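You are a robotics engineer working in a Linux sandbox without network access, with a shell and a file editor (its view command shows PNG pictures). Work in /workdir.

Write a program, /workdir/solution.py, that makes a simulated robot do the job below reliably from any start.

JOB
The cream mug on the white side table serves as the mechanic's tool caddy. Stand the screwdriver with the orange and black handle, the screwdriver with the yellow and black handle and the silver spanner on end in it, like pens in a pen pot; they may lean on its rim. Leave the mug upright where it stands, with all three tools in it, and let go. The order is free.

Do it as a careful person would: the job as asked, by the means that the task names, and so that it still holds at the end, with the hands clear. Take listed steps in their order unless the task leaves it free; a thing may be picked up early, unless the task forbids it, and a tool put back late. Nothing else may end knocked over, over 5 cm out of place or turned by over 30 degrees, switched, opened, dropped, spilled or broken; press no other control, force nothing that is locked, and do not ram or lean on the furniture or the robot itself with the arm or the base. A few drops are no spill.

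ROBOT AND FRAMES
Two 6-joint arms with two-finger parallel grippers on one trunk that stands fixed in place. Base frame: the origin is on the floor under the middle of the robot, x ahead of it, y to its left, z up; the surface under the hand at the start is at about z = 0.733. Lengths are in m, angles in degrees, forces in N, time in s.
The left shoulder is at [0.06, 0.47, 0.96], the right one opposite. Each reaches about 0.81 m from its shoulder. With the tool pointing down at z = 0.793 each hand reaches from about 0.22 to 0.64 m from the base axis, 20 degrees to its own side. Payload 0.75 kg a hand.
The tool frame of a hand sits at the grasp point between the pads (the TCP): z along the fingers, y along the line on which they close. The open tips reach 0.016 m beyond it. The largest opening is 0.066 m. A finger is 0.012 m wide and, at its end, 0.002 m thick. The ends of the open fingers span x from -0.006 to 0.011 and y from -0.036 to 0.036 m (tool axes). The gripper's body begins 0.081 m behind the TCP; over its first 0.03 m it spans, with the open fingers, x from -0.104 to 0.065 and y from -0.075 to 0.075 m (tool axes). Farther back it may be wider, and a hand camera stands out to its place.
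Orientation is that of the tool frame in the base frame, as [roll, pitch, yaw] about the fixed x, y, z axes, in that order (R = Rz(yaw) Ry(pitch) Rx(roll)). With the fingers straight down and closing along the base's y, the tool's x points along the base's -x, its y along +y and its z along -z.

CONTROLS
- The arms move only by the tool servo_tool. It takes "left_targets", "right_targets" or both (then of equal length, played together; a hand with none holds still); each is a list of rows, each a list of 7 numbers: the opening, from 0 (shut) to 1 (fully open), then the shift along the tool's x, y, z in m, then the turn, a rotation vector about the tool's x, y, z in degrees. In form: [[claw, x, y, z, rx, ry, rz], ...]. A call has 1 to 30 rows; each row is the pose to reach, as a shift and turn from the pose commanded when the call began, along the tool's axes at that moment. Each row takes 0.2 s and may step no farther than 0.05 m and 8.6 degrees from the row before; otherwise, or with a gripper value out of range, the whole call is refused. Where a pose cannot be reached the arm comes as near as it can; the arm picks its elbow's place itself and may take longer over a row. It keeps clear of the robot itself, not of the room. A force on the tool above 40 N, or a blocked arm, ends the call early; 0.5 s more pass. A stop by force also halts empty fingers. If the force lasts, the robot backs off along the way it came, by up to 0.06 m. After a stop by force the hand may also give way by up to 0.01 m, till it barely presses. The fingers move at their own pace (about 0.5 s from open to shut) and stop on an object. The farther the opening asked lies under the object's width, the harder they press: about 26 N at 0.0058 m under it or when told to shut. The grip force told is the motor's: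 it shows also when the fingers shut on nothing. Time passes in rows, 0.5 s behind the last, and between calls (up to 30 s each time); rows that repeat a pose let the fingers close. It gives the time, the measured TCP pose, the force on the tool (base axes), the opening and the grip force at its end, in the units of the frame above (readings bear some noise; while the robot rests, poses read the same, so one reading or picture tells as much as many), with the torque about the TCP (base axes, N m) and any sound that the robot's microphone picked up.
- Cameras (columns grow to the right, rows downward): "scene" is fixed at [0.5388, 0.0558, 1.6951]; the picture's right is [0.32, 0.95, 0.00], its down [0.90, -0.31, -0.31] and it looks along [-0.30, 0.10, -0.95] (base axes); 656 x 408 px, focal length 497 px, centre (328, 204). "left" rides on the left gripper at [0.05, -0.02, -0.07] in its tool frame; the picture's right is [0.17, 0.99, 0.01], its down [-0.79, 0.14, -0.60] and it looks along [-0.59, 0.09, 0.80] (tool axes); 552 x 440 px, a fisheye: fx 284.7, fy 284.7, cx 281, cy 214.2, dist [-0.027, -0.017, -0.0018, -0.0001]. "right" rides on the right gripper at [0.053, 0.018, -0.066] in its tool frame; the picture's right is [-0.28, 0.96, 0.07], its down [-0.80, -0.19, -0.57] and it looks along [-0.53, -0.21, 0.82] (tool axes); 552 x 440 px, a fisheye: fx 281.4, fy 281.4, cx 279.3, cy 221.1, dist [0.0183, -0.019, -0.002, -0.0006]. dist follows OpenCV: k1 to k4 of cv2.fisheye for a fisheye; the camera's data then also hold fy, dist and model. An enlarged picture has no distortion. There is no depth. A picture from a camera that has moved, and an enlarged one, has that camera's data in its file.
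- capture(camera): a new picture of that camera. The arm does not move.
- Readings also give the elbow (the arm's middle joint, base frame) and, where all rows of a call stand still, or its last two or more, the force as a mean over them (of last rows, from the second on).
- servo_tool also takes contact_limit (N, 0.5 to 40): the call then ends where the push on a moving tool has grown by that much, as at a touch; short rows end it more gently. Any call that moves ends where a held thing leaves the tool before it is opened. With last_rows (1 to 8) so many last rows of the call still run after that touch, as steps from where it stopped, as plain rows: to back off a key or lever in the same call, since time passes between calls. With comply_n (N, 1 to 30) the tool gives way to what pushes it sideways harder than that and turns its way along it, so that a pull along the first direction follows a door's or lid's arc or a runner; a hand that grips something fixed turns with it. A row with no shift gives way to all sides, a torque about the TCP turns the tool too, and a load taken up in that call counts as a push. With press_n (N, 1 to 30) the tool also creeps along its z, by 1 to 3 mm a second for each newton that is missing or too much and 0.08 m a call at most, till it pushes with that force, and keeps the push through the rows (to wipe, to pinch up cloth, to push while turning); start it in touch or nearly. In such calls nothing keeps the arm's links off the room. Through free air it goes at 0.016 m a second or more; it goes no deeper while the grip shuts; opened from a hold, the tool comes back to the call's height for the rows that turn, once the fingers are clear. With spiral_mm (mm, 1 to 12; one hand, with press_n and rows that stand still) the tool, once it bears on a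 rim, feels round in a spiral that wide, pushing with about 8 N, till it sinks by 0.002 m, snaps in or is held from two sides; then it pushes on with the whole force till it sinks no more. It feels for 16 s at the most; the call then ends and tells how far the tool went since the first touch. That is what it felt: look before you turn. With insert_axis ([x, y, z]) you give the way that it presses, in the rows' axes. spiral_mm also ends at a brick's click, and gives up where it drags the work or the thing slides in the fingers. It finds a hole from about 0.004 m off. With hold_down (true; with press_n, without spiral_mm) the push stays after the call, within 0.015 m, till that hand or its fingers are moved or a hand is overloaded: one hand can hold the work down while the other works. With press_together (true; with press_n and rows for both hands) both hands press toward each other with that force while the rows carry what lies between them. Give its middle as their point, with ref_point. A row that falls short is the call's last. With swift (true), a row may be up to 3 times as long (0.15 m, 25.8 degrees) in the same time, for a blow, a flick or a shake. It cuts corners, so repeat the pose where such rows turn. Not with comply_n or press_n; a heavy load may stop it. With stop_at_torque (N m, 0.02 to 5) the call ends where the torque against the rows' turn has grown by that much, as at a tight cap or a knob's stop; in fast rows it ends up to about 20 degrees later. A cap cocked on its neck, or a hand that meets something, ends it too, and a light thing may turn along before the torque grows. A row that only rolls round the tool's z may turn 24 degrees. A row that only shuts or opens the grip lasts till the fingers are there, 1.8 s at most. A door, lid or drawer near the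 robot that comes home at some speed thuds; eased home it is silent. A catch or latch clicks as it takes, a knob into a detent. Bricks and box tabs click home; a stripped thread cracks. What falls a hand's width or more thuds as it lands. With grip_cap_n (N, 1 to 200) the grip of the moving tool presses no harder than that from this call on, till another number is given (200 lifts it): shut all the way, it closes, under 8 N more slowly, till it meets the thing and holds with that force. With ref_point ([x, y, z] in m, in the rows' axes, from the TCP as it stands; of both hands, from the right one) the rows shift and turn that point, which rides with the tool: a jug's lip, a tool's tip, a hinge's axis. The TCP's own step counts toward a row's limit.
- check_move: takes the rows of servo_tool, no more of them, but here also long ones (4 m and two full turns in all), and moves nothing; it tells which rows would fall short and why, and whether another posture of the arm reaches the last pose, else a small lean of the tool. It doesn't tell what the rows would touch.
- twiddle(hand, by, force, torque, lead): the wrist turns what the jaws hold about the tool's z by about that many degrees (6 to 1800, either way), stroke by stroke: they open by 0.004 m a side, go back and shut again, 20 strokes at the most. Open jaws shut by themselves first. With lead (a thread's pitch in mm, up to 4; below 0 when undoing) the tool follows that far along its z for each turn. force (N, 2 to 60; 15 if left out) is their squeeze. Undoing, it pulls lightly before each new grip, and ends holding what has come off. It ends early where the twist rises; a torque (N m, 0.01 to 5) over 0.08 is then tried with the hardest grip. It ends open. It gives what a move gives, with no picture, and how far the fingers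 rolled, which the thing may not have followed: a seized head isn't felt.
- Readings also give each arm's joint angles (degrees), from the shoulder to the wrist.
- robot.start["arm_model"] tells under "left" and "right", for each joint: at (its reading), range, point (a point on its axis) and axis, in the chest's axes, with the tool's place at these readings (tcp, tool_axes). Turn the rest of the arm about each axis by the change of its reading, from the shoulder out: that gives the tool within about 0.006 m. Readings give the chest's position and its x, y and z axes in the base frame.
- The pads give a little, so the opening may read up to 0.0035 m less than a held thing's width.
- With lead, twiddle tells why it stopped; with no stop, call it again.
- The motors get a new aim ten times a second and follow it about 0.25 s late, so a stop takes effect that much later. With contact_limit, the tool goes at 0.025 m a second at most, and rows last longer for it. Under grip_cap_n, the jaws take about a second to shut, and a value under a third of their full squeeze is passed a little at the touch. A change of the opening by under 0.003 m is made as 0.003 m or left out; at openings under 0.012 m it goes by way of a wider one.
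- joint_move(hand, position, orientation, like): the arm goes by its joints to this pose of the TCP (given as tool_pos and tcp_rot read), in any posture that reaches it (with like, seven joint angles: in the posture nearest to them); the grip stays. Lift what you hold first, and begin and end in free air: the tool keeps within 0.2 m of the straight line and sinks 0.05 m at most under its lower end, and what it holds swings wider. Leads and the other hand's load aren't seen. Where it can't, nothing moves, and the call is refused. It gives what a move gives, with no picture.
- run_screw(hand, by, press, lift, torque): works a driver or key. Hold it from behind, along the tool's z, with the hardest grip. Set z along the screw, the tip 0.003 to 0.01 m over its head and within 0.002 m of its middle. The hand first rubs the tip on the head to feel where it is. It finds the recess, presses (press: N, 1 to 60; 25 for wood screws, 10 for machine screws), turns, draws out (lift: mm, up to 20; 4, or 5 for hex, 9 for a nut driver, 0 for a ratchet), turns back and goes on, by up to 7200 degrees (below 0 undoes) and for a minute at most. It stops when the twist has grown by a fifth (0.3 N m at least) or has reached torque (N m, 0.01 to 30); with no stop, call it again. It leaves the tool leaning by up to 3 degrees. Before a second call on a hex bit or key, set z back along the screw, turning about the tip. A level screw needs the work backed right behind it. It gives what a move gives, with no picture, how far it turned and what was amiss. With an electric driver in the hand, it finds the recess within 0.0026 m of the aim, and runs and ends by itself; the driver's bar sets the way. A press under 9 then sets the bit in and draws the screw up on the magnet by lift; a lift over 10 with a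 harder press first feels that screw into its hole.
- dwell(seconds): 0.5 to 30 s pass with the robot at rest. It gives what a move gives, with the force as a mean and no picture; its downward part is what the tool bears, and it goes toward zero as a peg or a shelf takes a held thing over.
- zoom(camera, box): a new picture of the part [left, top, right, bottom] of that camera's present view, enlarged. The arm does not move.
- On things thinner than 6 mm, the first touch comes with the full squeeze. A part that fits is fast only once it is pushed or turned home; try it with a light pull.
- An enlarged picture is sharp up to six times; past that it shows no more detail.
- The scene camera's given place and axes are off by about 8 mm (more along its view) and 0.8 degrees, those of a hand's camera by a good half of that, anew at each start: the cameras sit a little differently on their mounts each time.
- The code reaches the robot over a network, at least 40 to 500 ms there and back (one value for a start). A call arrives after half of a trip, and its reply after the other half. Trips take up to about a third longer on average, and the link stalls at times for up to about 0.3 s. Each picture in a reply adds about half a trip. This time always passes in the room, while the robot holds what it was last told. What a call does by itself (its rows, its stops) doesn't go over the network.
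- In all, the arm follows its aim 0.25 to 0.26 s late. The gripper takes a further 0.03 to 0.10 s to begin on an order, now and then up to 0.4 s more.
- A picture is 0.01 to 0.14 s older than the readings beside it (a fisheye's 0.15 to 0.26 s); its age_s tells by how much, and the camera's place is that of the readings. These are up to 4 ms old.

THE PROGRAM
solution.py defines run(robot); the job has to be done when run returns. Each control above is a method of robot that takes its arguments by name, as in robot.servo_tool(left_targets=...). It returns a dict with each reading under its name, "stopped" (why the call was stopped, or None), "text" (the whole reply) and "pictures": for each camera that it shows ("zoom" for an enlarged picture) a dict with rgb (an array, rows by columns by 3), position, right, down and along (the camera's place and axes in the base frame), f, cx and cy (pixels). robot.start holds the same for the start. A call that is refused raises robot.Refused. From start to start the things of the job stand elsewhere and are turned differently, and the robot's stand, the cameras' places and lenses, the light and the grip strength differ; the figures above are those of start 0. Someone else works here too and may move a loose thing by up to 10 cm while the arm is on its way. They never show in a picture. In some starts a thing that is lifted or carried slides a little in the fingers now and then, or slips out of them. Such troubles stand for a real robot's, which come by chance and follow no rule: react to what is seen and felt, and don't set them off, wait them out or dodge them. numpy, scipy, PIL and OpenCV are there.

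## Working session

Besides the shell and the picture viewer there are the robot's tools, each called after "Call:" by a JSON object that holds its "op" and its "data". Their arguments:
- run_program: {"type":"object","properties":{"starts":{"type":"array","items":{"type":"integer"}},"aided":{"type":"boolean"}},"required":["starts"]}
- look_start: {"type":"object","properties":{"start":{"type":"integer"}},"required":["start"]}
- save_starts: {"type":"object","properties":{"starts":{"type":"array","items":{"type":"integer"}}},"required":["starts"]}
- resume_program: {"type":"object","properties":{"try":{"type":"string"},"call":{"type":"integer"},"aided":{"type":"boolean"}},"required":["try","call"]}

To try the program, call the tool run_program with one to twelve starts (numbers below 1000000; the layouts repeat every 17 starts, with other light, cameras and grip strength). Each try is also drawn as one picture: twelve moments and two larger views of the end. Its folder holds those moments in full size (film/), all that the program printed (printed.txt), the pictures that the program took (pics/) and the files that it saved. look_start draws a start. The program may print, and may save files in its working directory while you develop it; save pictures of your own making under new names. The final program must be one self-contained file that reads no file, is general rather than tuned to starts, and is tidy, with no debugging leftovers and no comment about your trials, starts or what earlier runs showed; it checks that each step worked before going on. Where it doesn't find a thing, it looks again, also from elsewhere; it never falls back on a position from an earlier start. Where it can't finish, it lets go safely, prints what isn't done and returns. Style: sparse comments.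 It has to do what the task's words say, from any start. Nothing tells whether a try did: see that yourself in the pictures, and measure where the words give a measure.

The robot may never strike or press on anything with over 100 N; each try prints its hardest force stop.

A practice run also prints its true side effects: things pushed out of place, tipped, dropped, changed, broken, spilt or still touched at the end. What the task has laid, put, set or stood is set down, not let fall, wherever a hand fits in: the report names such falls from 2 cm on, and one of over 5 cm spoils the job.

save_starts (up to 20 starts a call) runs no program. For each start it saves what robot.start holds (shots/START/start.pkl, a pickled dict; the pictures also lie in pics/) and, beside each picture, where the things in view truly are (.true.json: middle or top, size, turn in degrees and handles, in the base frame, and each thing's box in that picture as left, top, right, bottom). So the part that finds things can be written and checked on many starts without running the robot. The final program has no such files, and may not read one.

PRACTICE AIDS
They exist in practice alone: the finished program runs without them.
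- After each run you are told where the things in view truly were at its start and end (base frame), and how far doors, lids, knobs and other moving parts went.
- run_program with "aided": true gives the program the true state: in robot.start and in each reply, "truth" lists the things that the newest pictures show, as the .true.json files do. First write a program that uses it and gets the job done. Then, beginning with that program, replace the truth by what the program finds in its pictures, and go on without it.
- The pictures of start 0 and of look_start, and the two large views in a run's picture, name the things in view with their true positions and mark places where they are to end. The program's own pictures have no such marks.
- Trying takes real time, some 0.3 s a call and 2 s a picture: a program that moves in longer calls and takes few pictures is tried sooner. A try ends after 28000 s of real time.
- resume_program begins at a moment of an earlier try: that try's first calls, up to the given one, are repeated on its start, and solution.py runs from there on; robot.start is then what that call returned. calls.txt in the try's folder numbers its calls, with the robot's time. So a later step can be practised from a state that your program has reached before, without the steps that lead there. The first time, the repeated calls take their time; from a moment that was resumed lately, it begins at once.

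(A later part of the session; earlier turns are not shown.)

```bash
cd /workdir && grep -v "lying \(span\|oran\)\|standing\|zoom\|handle\|  mug " runs/015_start214/log.txt | grep -v "survey capture \(left\|right\)\|lying yellow 0.[0-4]\|travel right" | cut -c1-190 | head -190
```

```text
   0.0 SURVEY
   0.0   pic 0 survey capture scene
   0.0       TRUE mug [309. 283. 734.] | spa tip [-28  11   3] lean 36 to -23
   0.0     lying yellow 0.57 [262.7 240.3 696.6] 178
 155.1   travel left [-15 -14 114   0  80 -15] err [0.2 6.4 5. ] w 0.0658
 155.1       TRUE mug [309. 283. 734.] | spa tip [-28  11   3] lean 36 to -23
 159.2   travel left [-50  19  73   0  88 -25] err [-2.6  1.  -2.2] w 0.0658
 159.2       TRUE mug [309. 283. 734.] | spa tip [-28  11   3] lean 36 to -23
 165.4   travel left [-28  21  69   0  89 122] err [-1.8 -0.7 -0.6] w 0.0658
 165.4       TRUE mug [309. 283. 734.] | spa tip [-28  11   3] lean 36 to -23
 176.1       TRUE mug [309. 283. 734.] | spa tip [-28  11   3] lean 36 to -23
 179.4       TRUE mug [309. 283. 734.] | spa tip [-28  11   3] lean 36 to -23
 179.4     lying yellow 0.53 [261.3 252.2 744.3] 179
 185.6       TRUE mug [309. 283. 734.] | spa tip [-28  11   3] lean 36 to -23
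 185.6 PICK left orange screwdriver s0.087 A pitch -24 roll 8 sw 0
 205.6   travel left [-40  46  69   2  37 159] err [ 2.5  4.4 -2.5] w 0.0658
 205.6   pic 12 pick capture left
 205.6     fit orange 0.84 moved [14.4 21.2 -3. ] hand [-43.   27.1  76.8] tip [-150.7   23.5   31.1]
 207.8   line left [521.8  49.4 810.5] err [ 0.3 -1.6  0. ] q [-43  48  69   2  35 158] F [-16.8, 16.0, 4.2] w 0.0658
 209.1   line left [521.7  46.1 788.9] err [ 0.4  0.9 -0.6] q [-43  50  68   3  33 158] F [-14.3, 14.5, 3.8] w 0.0658
 209.1   pic 13 pick capture left
 209.1     fit orange 0.89 moved [ 0.3 -0.6 -0.2] hand [-17.9   0.8  43.4] tip [-126.     1.    -1.3]
 211.4   line left [521.6  44.6 774.8] err [-0.8 -2.2 -1.8] q [-43  52  68   3  32 157] F [-14.8, 14.1, 5.7] w 0.0548
 212.9   line left [521.5  41.8 756.4] err [0.8 0.9 0.8] q [-43  54  67   3  31 157] F [-12.9, 13.1, 6.9] w 0.0548
 216.1   press moved [ 1.2 -2.7 -9.1] F [-15.5, 16.2, 8.6] z 748.1
 218.5   grip (0.0,) 0.027 z 746.5
 218.5   correct [-10.7  -6.8  -3.6]
 220.4   line left [523.9  39.2 786.5] err [-0.4 -1.   0.3] q [-44  51  66   3  34 157] F [17.2, -16.5, -9.8] w 0.027
 220.4 LAY left
 224.7   travel left [-53  40  85  35  56  61] err [ 1.8 -1.3  0.2] w 0.027
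 226.4   line left [440.2 128.9 760.8] err [ 2.6 -3.2  1.7] q [-53  46  83  37  52  58] F [-11.4, 13.2, 5.6] w 0.027
 229.6   press moved [  1.3  -0.4 -20. ] F [-14.1, 15.0, 11.1] z 742.5
 231.4   grip (0.055,) 0.0548 z 745.0
 234.0   line left [434.  131.5 805.3] err [ 1.1 -3.   1. ] q [-53  40  85  34  56  60] F [12.3, -15.7, -6.8] w 0.0553
 234.0 SURVEY
 239.9   pic 14 survey capture scene
 239.9       TRUE mug [309. 283. 734.] | spa tip [-28  11   3] lean 36 to -23
 239.9     lying yellow 0.58 [340.2 227.  733.8] -2
 244.7   travel left [-15 -14 115   0  79 -15] err [2.8 5.5 3.1] w 0.066
 244.7       TRUE mug [309. 283. 734.] | spa tip [-28  11   3] lean 36 to -23
 248.8   travel left [-50  19  74   0  87 -25] err [-2.  -2.1 -1.5] w 0.066
 248.8       TRUE mug [309. 283. 734.] | spa tip [-28  11   3] lean 36 to -23
 255.1   travel left [-28  22  70   0  88 122] err [ 2.4  1.7 -0.2] w 0.066
 255.1       TRUE mug [309. 283. 734.] | spa tip [-28  11   3] lean 36 to -23
 265.8       TRUE mug [309. 283. 734.] | spa tip [-28  11   3] lean 36 to -23
 269.2       TRUE mug [309. 283. 734.] | spa tip [-28  11   3] lean 36 to -23
 269.2     lying yellow 0.52 [261.8 252.8 743.9] 179
 275.4       TRUE mug [309. 283. 734.] | spa tip [-28  11   3] lean 36 to -23
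 275.4 PICK left yellow screwdriver s0.017 A pitch 11 roll 30 sw -20
 289.6   travel left [-64  26 101  21  76 -88] err [ 3.6 -0.3  0.9] w 0.066
 289.6   pic 26 pick capture left
 289.6     fit yellow 0.63 moved [-16.2  -9.7  -6. ] hand [ 64.9  -4.7 101.7] tip [-105.8  -74.6  132.7]
 292.1   line left [236.8 173.8 822.9] err [-1.4  1.5 -3.3] q [-70  28 104  20  72 -92] F [2.5, -5.4, 5.2] w 0.066
 293.4   line left [236.4 192.  791.4] err [ 1.1 -2.8  5.1] q [-69  30 108  21  68 -94] F [1.6, -6.3, 5.1] w 0.066
 293.4   pic 27 pick capture left
 293.4     fit yellow 0.51 moved [ 0.6  0.  -1.6] hand [ 9.9  2.6 64.1] tip [-164.   -57.3   97.9]
 295.8   line left [236.9 199.1 777.6] err [ 1.5 -9.2 17.9] q [-69  30 108  22  68 -94] F [1.1, -5.8, 5.3] w 0.055
 296.9   line left [236.6 208.4 761.5] err [  1.8 -18.5  34. ] q [-69  30 108  22  68 -94] F [1.7, -5.6, 5.2] w 0.055
 297.9   press moved [0. 0. 0.] F [1.1, -5.9, 5.8] z 795.5
 297.9 SETBACK the fingers did not get round the yellow screwdriver pick
 299.5   line left [237.5 178.8 812.5] err [-1.7 -0.1  0.2] q [-70  29 106  20  71 -93] F [-2.1, 4.2, -9.0] w 0.055
 299.5 SURVEY
 303.8   pic 28 survey capture scene
 303.8       TRUE mug [309. 283. 734.] | spa tip [-28  11   3] lean 36 to -23
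 303.8     lying yellow 0.58 [340.8 225.3 732. ] -4
 308.6   travel left [-15 -14 115   0  79 -15] err [0.1 4.5 1.1] w 0.066
 308.6       TRUE mug [309. 283. 734.] | spa tip [-28  11   3] lean 36 to -23
 312.8   travel left [-50  19  74   0  87 -25] err [-0.4 -0.2 -1.1] w 0.066
 312.8       TRUE mug [309. 283. 734.] | spa tip [-28  11   3] lean 36 to -23
 319.0   travel left [-28  22  70   0  88 122] err [2.8 1.6 1.8] w 0.066
 319.0       TRUE mug [309. 283. 734.] | spa tip [-28  11   3] lean 36 to -23
 329.7       TRUE mug [309. 283. 734.] | spa tip [-28  11   3] lean 36 to -23
 332.9       TRUE mug [309. 283. 734.] | spa tip [-28  11   3] lean 36 to -23
 332.9     lying yellow 0.53 [261.4 253.9 744.1] 177
 339.1       TRUE mug [309. 283. 734.] | spa tip [-28  11   3] lean 36 to -23
 339.1 PICK left yellow screwdriver s0.017 A pitch 11 roll 30 sw -20
 352.0   travel left [-64  26 102  22  76 -87] err [ 1.   3.1 -3.8] w 0.066
 352.0   pic 40 pick capture left
 352.0     fit yellow 0.61 moved [-16.8 -10.5  -6. ] hand [62.4 -7.1 95.8] tip [-108.7  -74.5  129.9]
 354.4   line left [236.1 176.5 818.8] err [ 1.4  1.4 -1. ] q [-70  28 105  20  72 -92] F [2.2, -5.0, 5.3] w 0.066
 355.6   line left [235.9 192.4 791.5] err [ 2.5 -1.8  4.8] q [-69  30 109  22  67 -94] F [-0.4, -5.8, 4.9] w 0.066
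 355.6   pic 41 pick capture left
 355.6     fit yellow 0.50 moved [ 0.   0.1 -2.1] hand [12.4  2.3 63.4] tip [-162.1  -56.9   95.1]
 357.9   line left [235.8 199.6 777.2] err [ 2.8 -8.3 18.6] q [-69  30 109  22  67 -94] F [1.0, -5.1, 4.2] w 0.055
 359.0   line left [235.7 208.9 761.1] err [  2.9 -17.6  34.7] q [-69  30 109  22  67 -94] F [0.9, -5.2, 4.1] w 0.055
 360.0   press moved [ 0.1 -0.4 -0.3] F [0.5, -5.4, 6.2] z 795.5
 360.0 SETBACK the fingers did not get round the yellow screwdriver pick
 361.7   line left [236.2 179.3 812.1] err [ 0.5  0.6 -0.2] q [-70  29 106  21  71 -93] F [-0.8, 5.5, -8.8] w 0.055
 361.7 SURVEY
 366.1   pic 42 survey capture scene
 366.1       TRUE mug [309. 283. 734.] | spa tip [-28  11   3] lean 36 to -23
 366.1     lying yellow 0.58 [252.1 232.3 697.2] 179
 370.9   travel left [-15 -14 115   0  79 -15] err [0.9 5.7 2.5] w 0.066
 370.9       TRUE mug [309. 283. 734.] | spa tip [-28  11   3] lean 36 to -23
 375.1   travel left [-50  19  74   0  87 -25] err [-0.4 -0.5 -0.8] w 0.066
 375.1       TRUE mug [309. 283. 734.] | spa tip [-28  11   3] lean 36 to -23
 381.4   travel left [-28  22  70   0  88 122] err [ 0.5  2.2 -1.4] w 0.066
 381.4       TRUE mug [309. 283. 734.] | spa tip [-28  11   3] lean 36 to -23
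 392.0       TRUE mug [309. 283. 734.] | spa tip [-28  11   3] lean 36 to -23
 395.3       TRUE mug [309. 283. 734.] | spa tip [-28  11   3] lean 36 to -23
 395.3     lying yellow 0.53 [261.8 255.5 742.6] 178
 401.3       TRUE mug [309. 283. 734.] | spa tip [-28  11   3] lean 36 to -23
 401.3 PICK left orange screwdriver s0.047 A pitch 11 roll 0 sw 0
 415.9   travel left [-33  45  66  -8  71 103] err [4.8 2.8 1.4] w 0.066
 415.9   pic 54 pick capture left
 415.9     fit orange 0.86 moved [17.1 -3.6 -3.5] hand [-7.8 -5.3 89.3] tip [-162.2   -9.3  117.5]
 418.3   line left [473.7 147.1 812.7] err [-0.3  2.1 -2.8] q [-35  45  69  -8  68 102] F [21.7, -14.4, -5.4] w 0.066
 419.9   line left [474.8 148.2 785.6] err [-2.   0.3 -1.9] q [-35  47  70  -9  64 104] F [4.7, -3.5, 5.4] w 0.066
 419.9   pic 55 pick capture left
 419.9     fit orange 0.88 moved [-0.6 -1.7  0.6] hand [ 9.9 -0.1 41.9] tip [-144.3    0.4   71.6]
 421.7   line left [474.6 150.3 772.1] err [ 1.4  2.8 -1.6] q [-35  49  70  -8  63 104] F [-5.5, 2.5, 4.3] w 0.055
 423.1   line left [475.3 151.1 753.5] err [ 1.7 -1.2  0.7] q [-35  51  70  -9  61 104] F [-17.8, 12.8, 5.0] w 0.055
 426.4   press moved [ 2.1 -1.6 -9.9] F [-11.9, 7.8, 7.3] z 744.3
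 428.9   grip (0.0,) 0.032 z 744.1
 428.9   correct [-7.5 -4.1 -2.3]
 430.8   line left [479.4 148.  784.1] err [ 3.3 -2.3  3.3] q [-34  48  68  -9  64 104] F [-1.7, 0.8, -9.3] w 0.032
 430.8 INSERT left
 430.8   pic 56 insert capture left
 430.8       TRUE mug [309. 283. 734.] | spa tip [-28  11   3] lean 36 to -23
 430.8     fit orange 0.78 moved [-0.7 -0.2  2.3] hand [ 0.5 -0.2  0.8] tip [-152.1  -12.5   35.5]
 430.8   way cost 1.4 az 56 lean 75 entry tip [ -1.7  -1.9 108. ] seated tip [-10.6 -23.8   0. ]
 435.1   travel left [-59  -6 109  51 103  73] err [-2.   2.9 -3.2] w 0.032
 435.1   pic 57 insert capture left
 435.1       TRUE mug [309. 283. 734.] | cro tip [-44  20 211] lean 27 to 34 | spa tip [-28  11   3] lean 36 to -23
 435.1     fit orange 0.77 moved [-0.9 -1.5 -0.3] hand [ 1.5 -1.6  0.9] tip [-150.6  -13.9   37.7]
 435.1     rim 0.67 change [-7.8  2.8  3.1] rim [300.1 285.2 825.1] tilt [-1.2  1. ]
 437.6   line left [ 312.6  333.6 1082. ] err [-2.2  2.6 -0.4] q [-59  -7 110  49 103  53] F [7.7, -11.8, 3.1] w 0.032
 440.5   line left [312.6 333.6 992. ] err [ 1.3 -2.3 -0.4] q [-59   0 121  48  90  39] F [1.3, -2.5, 5.8] w 0.032
 440.5   pic 58 insert capture left
 440.5       TRUE mug [309. 283. 734.] | cro tip [ -6 -16 117] lean 27 to 77 | spa tip [-28  11   3] lean 36 to -23
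 440.5     fit orange 0.75 moved [-0.4  1.4 -0.6] hand [ 1.9 -0.2  1.4] tip [-151.3  -14.6   32.5]
 440.5     rim 0.25 change [ 1.5 -3.4  0.5] rim [301.6 281.8 825.6] tilt [-0.5  1.6]
 442.7   line left [316.  332.6 984.3] err [2.4 0.3 0.5] q [-59   2 121  49  90  39] F [0.0, -4.0, 6.8] w 0.032
 444.7   line left [305.6 320.9 930.3] err [ 0.2  1.2 -0.6] q [-62   9 124  47  85  30] F [2.1, -2.8, 5.1] w 0.032
 444.7   pic 59 insert capture left
 444.7       TRUE mug [309. 283. 734.] | cro tip [-16 -23  54] lean 26 to 74 | spa tip [-28  11   3] lean 36 to -23
 444.7     fit orange 0.79 moved [ 0.4 -0.3  0.6] hand [ 1.4 -0.5  0.9] tip [-151.3  -13.6   34.6]
 444.7     rim 0.33 change [-0.2 -0.3 -1.6] rim [301.4 281.5 824.1] tilt [-0.5  1.9]
 444.7     off axis 16.1
 446.9   line left [303.9 318.6 923.8] err [-0.4 -0.9  0.2] q [-62  10 123  46  84  30] F [-5.9, 12.3, 1.4] w 0.032
 449.0   line left [305.7 313.1 893.8] err [0.1 2.  1.5] q [-62  15 124  47  81  26] F [1.7, -1.1, 4.8] w 0.032
 451.8   press moved [  1.2  -1.  -18.6] F [-0.1, -2.6, 5.3] z 876.7
 451.8   pic 60 insert capture left
 451.8       TRUE mug [309. 283. 734.] | cro tip [-16 -30   1] lean 26 to 71 | spa tip [-27  13   2] lean 36 to -23
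 451.8     fit orange 0.80 moved [0.9 0.  0.1] hand [ 0.6 -0.6  1. ] tip [-152.4  -13.    34.3]
 451.8     off axis 23.2
 456.2   grip (0.062,) 0.062 z 876.6
 457.6   line left [304.2 315.6 876.1] err [-0.5  1.8 -0.5] q [-62  18 125  48  79  22] F [8.1, -12.7, -7.2] w 0.062
 459.9   line left [277.2 273.9 909.8] err [-0.9 -1.3  1.1] q [-69  16 117  42  88  26] F [-0.4, 3.9, -9.9] w 0.062
 459.9 SURVEY
 465.8   pic 61 survey capture scene
 465.8       TRUE mug [309. 283. 734.] | cro tip [-15 -36   0] lean 35 to 72 | spa tip [-26  15   2] lean 36 to -23
 465.8     lying yellow 0.59 [333.1 222.2 732.9] -3
 471.1   travel left [-15 -14 115   0  79 -15] err [1.4 4.9 1. ] w 0.066
 471.1       TRUE mug [309. 283. 734.] | cro tip [-15 -36   0] lean 35 to 72 | spa tip [-26  15   2] lean 36 to -23
 475.2   travel left [-50  19  74   0  87 -25] err [-2.8 -0.8 -2.5] w 0.066
 475.2       TRUE mug [309. 283. 734.] | cro tip [-15 -36   0] lean 35 to 72 | spa tip [-26  15   2] lean 36 to -23
 481.6   travel left [-28  22  70   0  88 122] err [0.  0.6 1.5] w 0.066
 481.6       TRUE mug [309. 283. 734.] | cro tip [-15 -36   0] lean 35 to 72 | spa tip [-26  15   2] lean 36 to -23
 491.4       TRUE mug [309. 283. 734.] | cro tip [-15 -36   0] lean 35 to 72 | spa tip [-26  15   2] lean 36 to -23
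 494.8       TRUE mug [309. 283. 734.] | cro tip [-15 -36   0] lean 35 to 72 | spa tip [-26  15   2] lean 36 to -23
 494.8     lying yellow 0.52 [262.7 258.8 739. ] 177
 500.9       TRUE mug [309. 283. 734.] | cro tip [-15 -36   0] lean 35 to 72 | spa tip [-26  15   2] lean 36 to -23
 500.9 PICK left yellow screwdriver s0.017 A pitch 4 roll 30 sw -20
 514.9   travel left [-61  29  97  17  80 -83] err [ 2.1  3.6 -2.2] w 0.066
 514.9   pic 72 pick capture left
 514.9     fit yellow 0.64 moved [-9.1 -4.7 -2.7] hand [ 55.4  -7.8 101.7] tip [-117.9  -77.2  113.2]
 517.2   line left [238.4 177.5 818.7] err [ 0.4 -0.3 -1.4] q [-67  30 102  15  76 -88] F [2.4, -5.2, 5.3] w 0.066
 518.6   line left [238.2 192.8 792.3] err [ 1.3  0.4 -0.2] q [-66  31 106  16  70 -89] F [2.1, -6.6, 4.8] w 0.066
 518.6   pic 73 pick capture left
 518.6     fit yellow 0.52 moved [ 0.8 -0.2 -1.5] hand [ 4.1 -0.  58.8] tip [-173.   -59.6   67.9]
 520.4   line left [239.  199.7 778.6] err [ 0.8 -1.7  3.9] q [-66  32 107  16  68 -89] F [1.0, -5.9, 4.3] w 0.055
 521.5   line left [238.8 209.  762.5] err [  1.4 -10.9  19.8] q [-66  32 107  16  68 -89] F [1.7, -5.5, 4.2] w 0.055
 522.6   press moved [-0.7  0.7 -0.8] F [1.1, -6.1, 4.3] z 781.5
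 522.6 SETBACK the fingers did not get round the yellow screwdriver pick
 524.6   line left [239.6 179.4 813.5] err [-0.7 -0.5  0.4] q [-67  30 102  15  74 -88] F [-0.4, 4.6, -8.4] w 0.055
 524.6 SURVEY
 529.0   pic 74 survey capture scene
 529.0       TRUE mug [309. 283. 734.] | cro tip [-15 -36   0] lean 35 to 72 | spa tip [-26  15   2] lean 36 to -23
 529.0     lying yellow 0.57 [333.5 223.3 732. ] -2
 533.6   travel left [-15 -14 115   0  79 -15] err [0.7 5.1 1.6] w 0.066
 533.6       TRUE mug [309. 283. 734.] | cro tip [-15 -36   0] lean 35 to 72 | spa tip [-26  15   2] lean 36 to -23
 537.8   travel left [-50  19  74   0  87 -25] err [ 1.  -0.2  0.2] w 0.066
 537.8       TRUE mug [309. 283. 734.] | cro tip [-15 -36   0] lean 35 to 72 | spa tip [-26  15   2] lean 36 to -23
 543.8   travel left [-28  22  70   0  88 122] err [ 1.4  1.2 -0.6] w 0.066
 543.8       TRUE mug [309. 283. 734.] | cro tip [-15 -36   0] lean 35 to 72 | spa tip [-26  15   2] lean 36 to -23
 553.5       TRUE mug [309. 283. 734.] | cro tip [-15 -36   0] lean 35 to 72 | spa tip [-26  15   2] lean 36 to -23
 556.8       TRUE mug [309. 283. 734.] | cro tip [-15 -36   0] lean 35 to 72 | spa tip [-26  15   2] lean 36 to -23
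 556.8     lying yellow 0.52 [261.7 256.1 741.9] 178
 562.8       TRUE mug [309. 283. 734.] | cro tip [-15 -36   0] lean 35 to 72 | spa tip [-26  15   2] lean 36 to -23
```

View /workdir/runs/015_start214/film.png

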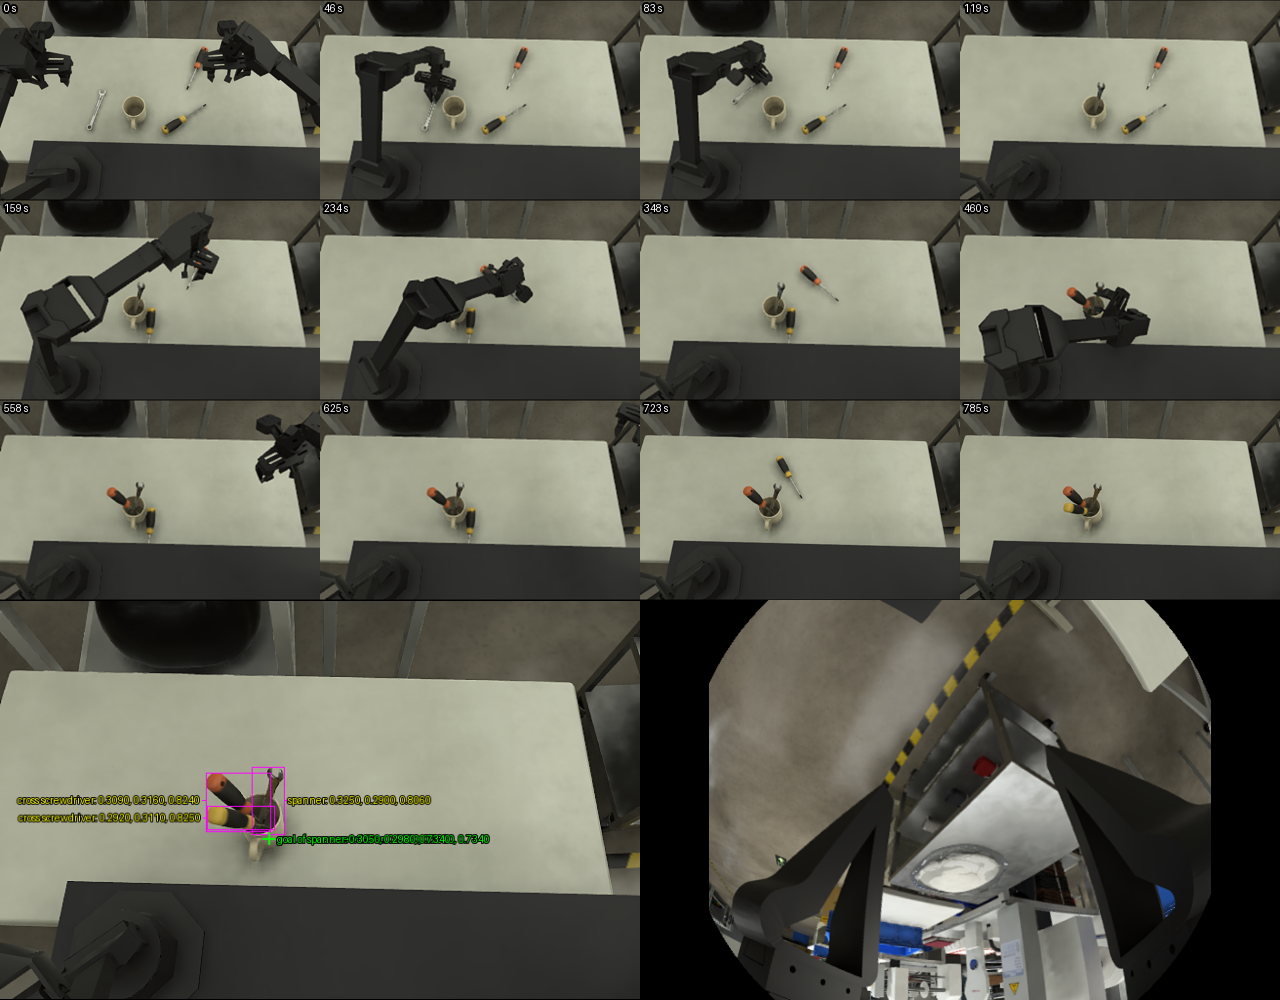

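```bash
cd /workdir && ls && ls runs | tail -30 && wc -l src/*.py && cat dev/build.sh
```

```text
dev
pics
runs
shots
solution.py
src
start0
tmp
012_start11
012_start110
012_start13
012_start14
012_start5
013_start200
013_start201
013_start202
013_start203
013_start204
013_start205
013_start206
013_start207
013_start208
013_start209
013_start210
013_start211
014_start212
014_start213
014_start214
014_start215
014_start216
014_start217
014_start218
014_start219
014_start221
014_start223
014_start226
014_start231
015_start214
  106 src/a_geom.py
  180 src/b_world.py
  152 src/c_arm.py
  418 src/d_view.py
  189 src/e_plan.py
  258 src/f_job.py
 1303 total
#!/bin/bash
cd /workdir
python - "$1" <<'P'
import glob,sys
s='\n\n\n'.join(open(f).read().strip() for f in sorted(glob.glob('src/*.py')))+'\n'
if sys.argv[1]!='final': s+=open('dev/wrap.py').read()
open('solution.py','w').write(s);compile(s,'solution.py','exec');print(len(s.splitlines()),'lines')
P
```

```bash
cd /workdir && cat src/a_geom.py src/b_world.py src/c_arm.py
```

```text
"""Stand two screwdrivers and a spanner on end in the mug."""
import itertools
from dataclasses import dataclass

import cv2
import numpy as np
from scipy.spatial.transform import Rotation

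X, Y, UP = np.eye(3)
HANDS = ("left", "right")
SIDE = {"left": 1, "right": -1}
FINGERS_DOWN = np.diag([-1.0, 1, -1])

UPPER_ARM, FOREARM, HAND = np.array([0.05955, 0.0, 0.3]), 0.3, 0.1997
# Tighter than the joints' range: no stretched elbow and no straight wrist.
Q_MIN = np.radians([-130, -80, 36, -170, 16, -171])
Q_MAX = np.radians([130, 64, 165, 170, 121, 171])
PLATE_FRONT, PLATE_TOP = 0.168, 0.835
TABLE_GUESS = 0.733
FULL_OPENING = 0.066

MUG_RADIUS, MUG_INNER, MUG_HEIGHT, MUG_FLOOR = 0.039, 0.035, 0.095, 0.007
MUG_DEPTH = MUG_HEIGHT - MUG_FLOOR


# ---------------------------------------------------------------- geometry

def norm(v):
    return np.linalg.norm(v, axis=-1)


def unit(v):
    return v / np.maximum(norm(v), 1e-12)[..., None]


def turn(axis, degrees):
    a = np.radians(np.asarray(degrees, float))[..., None, None]
    K = np.cross(np.eye(3), axis)
    return np.eye(3) + np.sin(a) * K + (1 - np.cos(a)) * (K @ K)


def apply(R, v):
    return (R @ v[..., None])[..., 0]


def heading(degrees):
    a = np.radians(degrees)
    return np.stack([np.cos(a), np.sin(a), 0 * a], -1)


def bearing(v):
    return np.degrees(np.arctan2(v[..., 1], v[..., 0]))


def segment_distance(points, a, b):
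    t = np.clip((points - a) @ (b - a) / max((b - a) @ (b - a), 1e-12), 0, 1)
    return norm(points - a - t[..., None] * (b - a))


def shoulder(hand):
    return np.array([0.06, 0.47 * SIDE[hand], 0.96])


def forward(hand, q):
    """TCP position, tool axes and elbow for joint angles q (any batch shape)."""
    d = np.degrees(q)
    waist = turn(UP, d[..., 0])
    elbow = shoulder(hand) + waist @ turn(Y, d[..., 1]) @ UPPER_ARM
    fore = waist @ turn(Y, d[..., 1] + d[..., 2])
    R = fore @ turn(UP, d[..., 3]) @ turn(Y, d[..., 4]) @ turn(UP, d[..., 5])
    return elbow + FOREARM * fore[..., 2] + HAND * R[..., 2], R, elbow


def inverse(hand, p, R):
    """Joint angles with the elbow up and the wrist bent forward."""
    w = p - HAND * R[..., 2] - shoulder(hand)
    upper, crank = norm(UPPER_ARM), np.arctan2(UPPER_ARM[0], UPPER_ARM[2])
    bend = np.arccos(np.clip((norm(w) ** 2 - upper ** 2 - FOREARM ** 2) / (2 * upper * FOREARM), -1, 1))
    waist = np.arctan2(w[..., 1], w[..., 0])
    lift = np.arctan2(norm(w[..., :2]), w[..., 2]) - np.arctan2(FOREARM * np.sin(bend), upper + FOREARM * np.cos(bend))
    fore = turn(UP, np.degrees(waist)) @ turn(Y, np.degrees(lift + bend))
    M = np.swapaxes(fore, -1, -2) @ R
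    return np.stack([waist, lift - crank, bend + crank, np.arctan2(M[..., 1, 2], M[..., 0, 2]),
                     np.arccos(np.clip(M[..., 2, 2], -1, 1)), np.arctan2(M[..., 2, 1], -M[..., 2, 0])], -1)


def joint_margin(q):
    return np.degrees(np.minimum(q - Q_MIN, Q_MAX - q).min(-1))


def fingertips(opening):
    return np.array([(x, y * opening / 2, 0.016) for x in (-0.002, 0.008) for y in (1, -1)])


def gripper_balls(hand, opening):
    """Balls (x, y, z, radius) in the tool frame that cover the gripper; the first ten are the fingers."""
    h = opening / 2
    half = [(0.002, h + 0.001, 0.010, 0.006), (0.001, h + 0.003, -0.008, 0.011), (0, h + 0.008, -0.030, 0.018),
            (0.012, h + 0.014, -0.056, 0.019), (-0.012, h + 0.014, -0.056, 0.019),
            (0.009, 0.060, -0.095, 0.023), (-0.009, 0.060, -0.095, 0.023), (0, 0.025, -0.102, 0.034)]
    balls = [(x, s * y, z, r) for x, y, z, r in half for s in (1, -1)]
    return np.array(balls + [(0.056, -0.015 * SIDE[hand], -0.076, 0.017), (-0.089, 0, -0.121, 0.036),
                             (-0.045, 0, -0.125, 0.024), (0, 0, -0.135, 0.035), (0, 0, -0.17, 0.036),
                             (0, 0, -0.2, 0.04)])


# ---------------------------------------------------------------- the things

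@dataclass(frozen=True)
class Kind:
    """A tool's nominal shape and handling; distances run from its upper end (handle's end, spanner's jaw)."""
    length: float
    axis_height: float
    droop: float
    profile: tuple
    opening: float
    lean: float
    play: tuple
    sure_match: float
    lying_match: float
    held_match: float
    standing_match: float

    def radius(self, s):
        return np.interp(s, *np.transpose(self.profile))


DRIVER = Kind(length=0.204, axis_height=0.0155, droop=3.3, opening=0.055, lean=21, play=(0.018, 0.006, 0.01, 6, 24),
              sure_match=0.68, lying_match=0.47, held_match=0.62, standing_match=0.52,
              profile=((0, 0.008), (0.003, 0.013), (0.008, 0.016), (0.049, 0.016), (0.061, 0.0155), (0.07, 0.014),
                       (0.081, 0.012), (0.095, 0.013), (0.1, 0.011), (0.1025, 0.003), (0.204, 0.003)))
SPANNER = Kind(length=0.174, axis_height=0.004, droop=0, opening=0.036, lean=25, play=(0.018, 0.004, 0.007, 2, 24),
               sure_match=0.45, lying_match=0.35, held_match=0.48, standing_match=0.22,
               profile=((0, 0.009), (0.007, 0.013), (0.015, 0.015), (0.023, 0.013), (0.029, 0.0095), (0.045, 0.007),
                        (0.152, 0.006), (0.158, 0.009), (0.1635, 0.0105), (0.170, 0.008), (0.174, 0.003)))
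KINDS = {"spanner": SPANNER, "yellow screwdriver": DRIVER, "orange screwdriver": DRIVER}


@dataclass
class Tool:
    """A tool's upper end and its axes: toward the tip, across, and out of its face. May be a batch."""
    name: str
    end: np.ndarray
    axes: np.ndarray

    @property
    def kind(self):
        return KINDS[self.name]

    @property
    def axis(self):
        return self.axes[..., 0]

    @property
    def tip(self):
        return self.at(self.kind.length)

    def at(self, s):
        return self.end + s * self.axis

    def along(self, s):
        return self.end[..., None, :] + np.asarray(s)[:, None] * self.axis[..., None, :]

    def balls(self, count=17):
        s = np.linspace(0.008, self.kind.length - 0.004, count)
        return self.along(s), self.kind.radius(s)

    def distance(self, points):
        thick = 0.09 if self.kind is DRIVER else 0.02
        return np.minimum(segment_distance(points, self.at(0.012), self.at(thick)) - 0.016,
                          segment_distance(points, self.at(thick), self.tip) - self.kind.radius(0.13))

    def __getitem__(self, i):
        return Tool(self.name, self.end[i], self.axes[i])

    def seen_from(self, p, R):
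        back = np.swapaxes(R, -1, -2)
        return Tool(self.name, apply(back, self.end - p), back @ self.axes)

    def carried_to(self, p, R):
        return Tool(self.name, p + apply(R, self.end), R @ self.axes)

    def shifted(self, shift):
        return Tool(self.name, self.end + shift, self.axes)

    def turned_to(self, axes, about):
        return Tool(self.name, self.at(about) - about * axes[..., 0], axes)

    def varied(self, x, about):
        """Shifted by x[:3] along its own axes, then swung by x[3] and pitched by x[4] degrees."""
        axes = self.axes @ turn(UP, x[..., 3]) @ turn(Y, x[..., 4])
        return self.turned_to(axes, about).shifted(apply(self.axes, x[..., :3]))


def flat_tool(name, middle, yaw, table):
    kind = KINDS[name]
    axes = turn(UP, yaw) @ turn(Y, kind.droop)
    middle = middle[..., :1] * X + middle[..., 1:2] * Y + (table + kind.axis_height) * UP
    return Tool(name, middle - kind.length / 2 * heading(yaw) - 0.045 * axes[..., 0] * UP, axes)


def leaning_tool(name, foot, rest):
    """The tool with its tip at foot that passes through the point rest, face up."""
    axis = unit(foot - rest)
    across = unit(np.cross(UP, axis))
    return Tool(name, foot - KINDS[name].length * axis, np.stack([axis, across, np.cross(axis, across)], -1))


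class World:
    """Where the table, the mug and the tools are believed to be."""

    def __init__(self):
        self.height = TABLE_GUESS
        self.overview = None
        self.mug = None
        self.mug_handle = None
        self.lying = {}
        self.standing = {}
        self.scene_error = np.zeros(3)
        self.setbacks = 0
        self.rng = np.random.default_rng(0)

    def correct(self, shift):
        """Move everything by what a hand found the scene camera to be off."""
        self.height += shift[2]
        self.mug = self.mug + shift
        self.scene_error = self.scene_error + shift * [1, 1, 0]
        self.overview.move(shift)
        for tools in (self.lying, self.standing):
            tools.update({name: tool.shifted(shift) for name, tool in tools.items()})

    def lay(self, tool):
        self.lying[tool.name] = tool
        self.standing.pop(tool.name, None)

    def choose(self, costs):
        """The index of the least cost; after repeated setbacks chance has a say, so that a retry differs."""
        return (costs - 0.12 * np.clip(self.setbacks - 1, 0, 4) * self.rng.gumbel(size=len(costs))).argmin()

    def gaps(self, centres, radii, skip=()):
        """Free distance from each ball to the nearest thing."""
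        x, z = centres[..., 0], centres[..., 2]
        gap = np.ones(x.shape)
        if "robot" not in skip:
            gap = np.hypot(np.maximum(x - PLATE_FRONT, 0), np.maximum(z - PLATE_TOP, 0))
            for hand in HANDS:
                gap = np.minimum(gap, segment_distance(centres, shoulder(hand), shoulder(hand) - 0.12 * UP) - 0.075)
        if "table" not in skip:
            gap = np.minimum(gap, z - self.height)
        if self.mug is not None and "mug" not in skip:
            out = norm(centres[..., :2] - self.mug[:2]) - MUG_RADIUS
            gap = np.minimum(gap, np.hypot(np.maximum(out, 0), np.maximum(z - self.mug[2] - MUG_HEIGHT, 0)))
            if self.mug_handle is None:
                gap = np.minimum(gap, np.hypot(out - 0.01, z - self.mug[2] - 0.055) - 0.03)
            else:
                gap = np.minimum(gap, norm(centres - self.mug - 0.049 * self.mug_handle - 0.055 * UP) - 0.03)
        for name, tool in {**self.lying, **self.standing}.items():
            if name not in skip:
                gap = np.minimum(gap, tool.distance(centres))
        return gap - radii

    def room_for(self, places):
        """Free distance round a tool laid at each of these places; 0 where bare table isn't seen all round."""
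        name = places.name
        room = self.gaps(*places.balls(7), skip=(name, "table")).min(-1)
        spine = places.along(np.linspace(-0.04, places.kind.length + 0.04, 8))
        ground = np.concatenate([spine + side * places.axes[:, None, :, 1] for side in (-0.05, 0, 0.05)], 1)
        bare = self.overview.colour_at("table", ground, 0.006) > 0.4
        known = self.gaps(ground, 0, skip=("table", "robot")) < 0.03
        return room * (bare | known).all(1)

    def clearance(self, hand, q, opening, held=None, skip=(), on_table=False):
        """Least free distance of the arm, and of what it holds, for each row of joint angles."""
        p, R, elbow = forward(hand, q)
        balls = gripper_balls(hand, opening)
        if held is not None:
            balls = np.vstack([balls, np.column_stack(held.balls())])
        wrist = p - HAND * R[..., 2]
        forearm = wrist[..., None, :] + np.linspace(0.2, 1, 5)[:, None] * (elbow - wrist)[..., None, :]
        centres = np.concatenate([p[..., None, :] + balls[:, :3] @ np.swapaxes(R, -1, -2), forearm], -2)
        radii = np.r_[balls[:, 3], [0.04] * 5]
        fingers = self.gaps(centres[..., :10, :], radii[:10], (*skip, "table") if on_table else skip)
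        return np.minimum(fingers.min(-1), self.gaps(centres[..., 10:, :], radii[10:], skip).min(-1))



# ---------------------------------------------------------------- the arms

class Setback(Exception):
    """A step did not work out; the job is looked at afresh."""


class Arm:
    def __init__(self, robot, hand):
        self.robot, self.hand = robot, hand
        self.signs = np.array([-SIDE[hand], 1, 1, -SIDE[hand], 1, -SIDE[hand]])
        self.parking = np.radians([40 * SIDE[hand], -30, 100, 0, 100, 0])
        self.opening = FULL_OPENING
        self.held = self.grasp = self.way_out = self.camera = None
        self.camera_error, self.camera_match = np.zeros(3), 0.55
        self.read(robot.start)
        self.guess_command()

    def read(self, reply):
        self.p = np.array(reply[self.hand + "_tool_pos"])
        self.R = Rotation.from_euler("xyz", reply[self.hand + "_tcp_rot"], degrees=True).as_matrix()
        self.q = np.radians(np.delete(reply[self.hand + "_joint angles"], 2)) * self.signs
        self.width = reply[self.hand + "_width"]
        if reply["stopped"]:
            self.guess_command()
        if self.width < 0.003 or "left the tool" in (reply["stopped"] or ""):
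            self.held = None
        return reply["stopped"]

    def guess_command(self):
        self.command = self.q - (joint_lag(self.q, 1) + joint_lag(self.q, -1)) / 2

    def place_camera(self, view):
        """Correct a view of this hand's camera for the error of its mount."""
        if self.width > FULL_OPENING - 0.0006:
            error, match = camera_error(view, self.p, self.R)
            if match > self.camera_match:
                self.camera_error, self.camera_match = error, match
        view.move(self.R @ self.camera_error)
        self.camera = (view.eye - self.p) @ self.R

    def send(self, commands, openings, **options):
        """Play joint commands as rows of servo_tool; returns why it stopped, or None."""
        for i in range(0, len(commands), 30):
            p0, R0, _ = forward(self.hand, self.command)
            p, R, _ = forward(self.hand, np.array(commands[i:i + 30]))
            rows = np.c_[np.clip(np.divide(openings[i:i + 30], FULL_OPENING), 0, 1), (p - p0) @ R0,
                         Rotation.from_matrix(R0.T @ R).as_rotvec(degrees=True)]
            self.command = commands[i:i + 30][-1]
            held = self.held
            stopped = self.read(self.robot.servo_tool(**{self.hand + "_targets": rows.tolist()}, **options))
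            if stopped or held is not self.held:
                return stopped or f"the {held.name} slipped out"
        return None

    def follow(self, path, speed=0.2, **options):
        """Move through the joint angles of path, leading each joint by its lag."""
        commands, previous, lag = [self.command], self.q, self.q - self.command
        for q in path:
            moving = np.abs(q - previous) > np.radians(0.12)
            lag = np.where(moving, joint_lag(q, q - previous), lag)
            previous = np.where(moving, q, previous)
            commands.append(q - lag)
        commands = np.array(commands)
        p, R, _ = forward(self.hand, commands)
        shifts = norm(np.diff(p, axis=0))
        turns = np.degrees(Rotation.from_matrix(np.swapaxes(R[:-1], 1, 2) @ R[1:]).magnitude())
        swings = np.degrees(np.abs(np.diff(commands, axis=0)).max(1))
        rows = np.r_[0, np.cumsum(np.max([shifts / (0.2 * speed), turns / 7, swings / 10], 0) + 1e-6)]
        at = np.linspace(0, rows[-1], int(np.ceil(rows[-1])) + 1)[1:]
        commands = np.transpose([np.interp(at, rows, c) for c in commands.T])
        stopped = self.send(commands, [self.opening] * len(commands), **options)
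        if not stopped:
            self.command = self.command + 0.7 * (self.q - path[-1])
        return stopped

    def line(self, p, R=None, speed=0.08, **options):
        path = straight(self.hand, self.p, self.R, p, self.R if R is None else R)
        if joint_margin(path[-1]) < -12 or np.abs(np.diff(np.vstack([self.q, path]), axis=0)).max() > 0.6:
            raise Setback("the arm cannot go there")
        return self.follow(path, speed, **options)

    def press(self, direction, force, rows):
        """Creep along direction till the hand bears on something with that force."""
        # Close to the shoulder the joints' friction passes for more force.
        force += float(np.interp(norm((self.p - shoulder(self.hand))[:2]), (0.18, 0.32), (4, 0)))
        axis = (direction @ self.R).tolist()
        stopped = self.send([self.command] * rows, [self.opening] * rows, press_n=force, insert_axis=axis)
        if not stopped:
            self.command = self.q
        return stopped

    def grip(self, opening, rows=3):
        steps = np.r_[np.linspace(min(self.width, FULL_OPENING), opening, rows + 1)[1:], [opening] * 2]
        self.opening = opening
        return self.send([self.command] * len(steps), steps)


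def joint_lag(q, direction):
    """How far friction and weight leave each joint from its command after a move that way."""
    reach = norm(UPPER_ARM) * np.sin(q[1] + 0.2) + FOREARM * np.sin(q[1] + q[2])
    rising = [-0.2, 0.2, -0.3, -0.4, -0.5, -0.3]
    falling = [0.2, 5.2 * reach, 1.0, 0.4, 0.5, 0.3]
    return np.radians(np.where(direction > 0, rising, falling))


def straight(hand, p0, R0, p1, R1):
    """Joint angles along a straight move, without its first pose."""
    twist = Rotation.from_matrix(R0.T @ R1).as_rotvec()
    t = np.linspace(0, 1, int(max(norm(p1 - p0) / 0.008, norm(twist) / 0.04)) + 3)[1:, None]
    return inverse(hand, p0 + t * (p1 - p0), R0 @ Rotation.from_rotvec(t * twist).as_matrix())


def route(world, arm, goal):
    """The lowest clear way to the joint angles goal: up, across and down."""
    def usable(path, margin):
        return np.abs(np.diff(path, axis=0)).max() < 0.3 and joint_margin(path).min() > min(margin, 0) - 4

    def climb(q, shift):
        p, R, _ = forward(arm.hand, q)
        path = np.vstack([q, straight(arm.hand, p, R, p + shift, R)])
        return path if usable(path, joint_margin(q)) else None

    def across(a, b):
        by_joints = np.linspace(a, b, int(np.degrees(np.abs(b - a).max()) / 3) + 2)
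        p, R, _ = forward(arm.hand, by_joints)
        direct = inverse(arm.hand, np.linspace(p[0], p[-1], len(p)), R)
        carry = arm.held is not None and usable(np.vstack([a, direct, b]), joint_margin(by_joints).min())
        return direct if carry else by_joints

    def swing(q, degrees):
        return np.linspace(q, q - np.radians([0, degrees, 0, 0, 0, 0]), degrees // 2 + 1)

    def exits(q):
        ways = [q[None]] + [climb(q, h * UP) for h in (0.05, 0.1, 0.16, 0.24)] + [swing(q, d) for d in (14, 28, 44)]
        return [w for w in ways if w is not None and w[-1, 1] > Q_MIN[1] - 0.3]

    options = []
    for out, back in itertools.product(exits(arm.q), exits(goal)):
        path = np.vstack([out, across(out[-1], back[-1]), back[::-1]])
        gaps = world.clearance(arm.hand, path, max(arm.width, arm.opening), arm.held)
        gone = np.r_[0, np.cumsum(norm(np.diff(forward(arm.hand, path)[0], axis=0)))]
        wanted = np.minimum(0.04, np.minimum(gaps[0] + 0.15 * gone, gaps[-1] + 0.15 * (gone[-1] - gone)) - 0.004)
        lack = max((wanted - gaps).max(), 0)
        options.append((gone[-1] + 40 * lack, lack, path))
        if lack == 0 and len(options) == 1:
            break
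    _, lack, path = min(options, key=lambda o: o[0])
    if lack > 0.025:
        raise Setback("there is no clear way")
    return path[1:]
```

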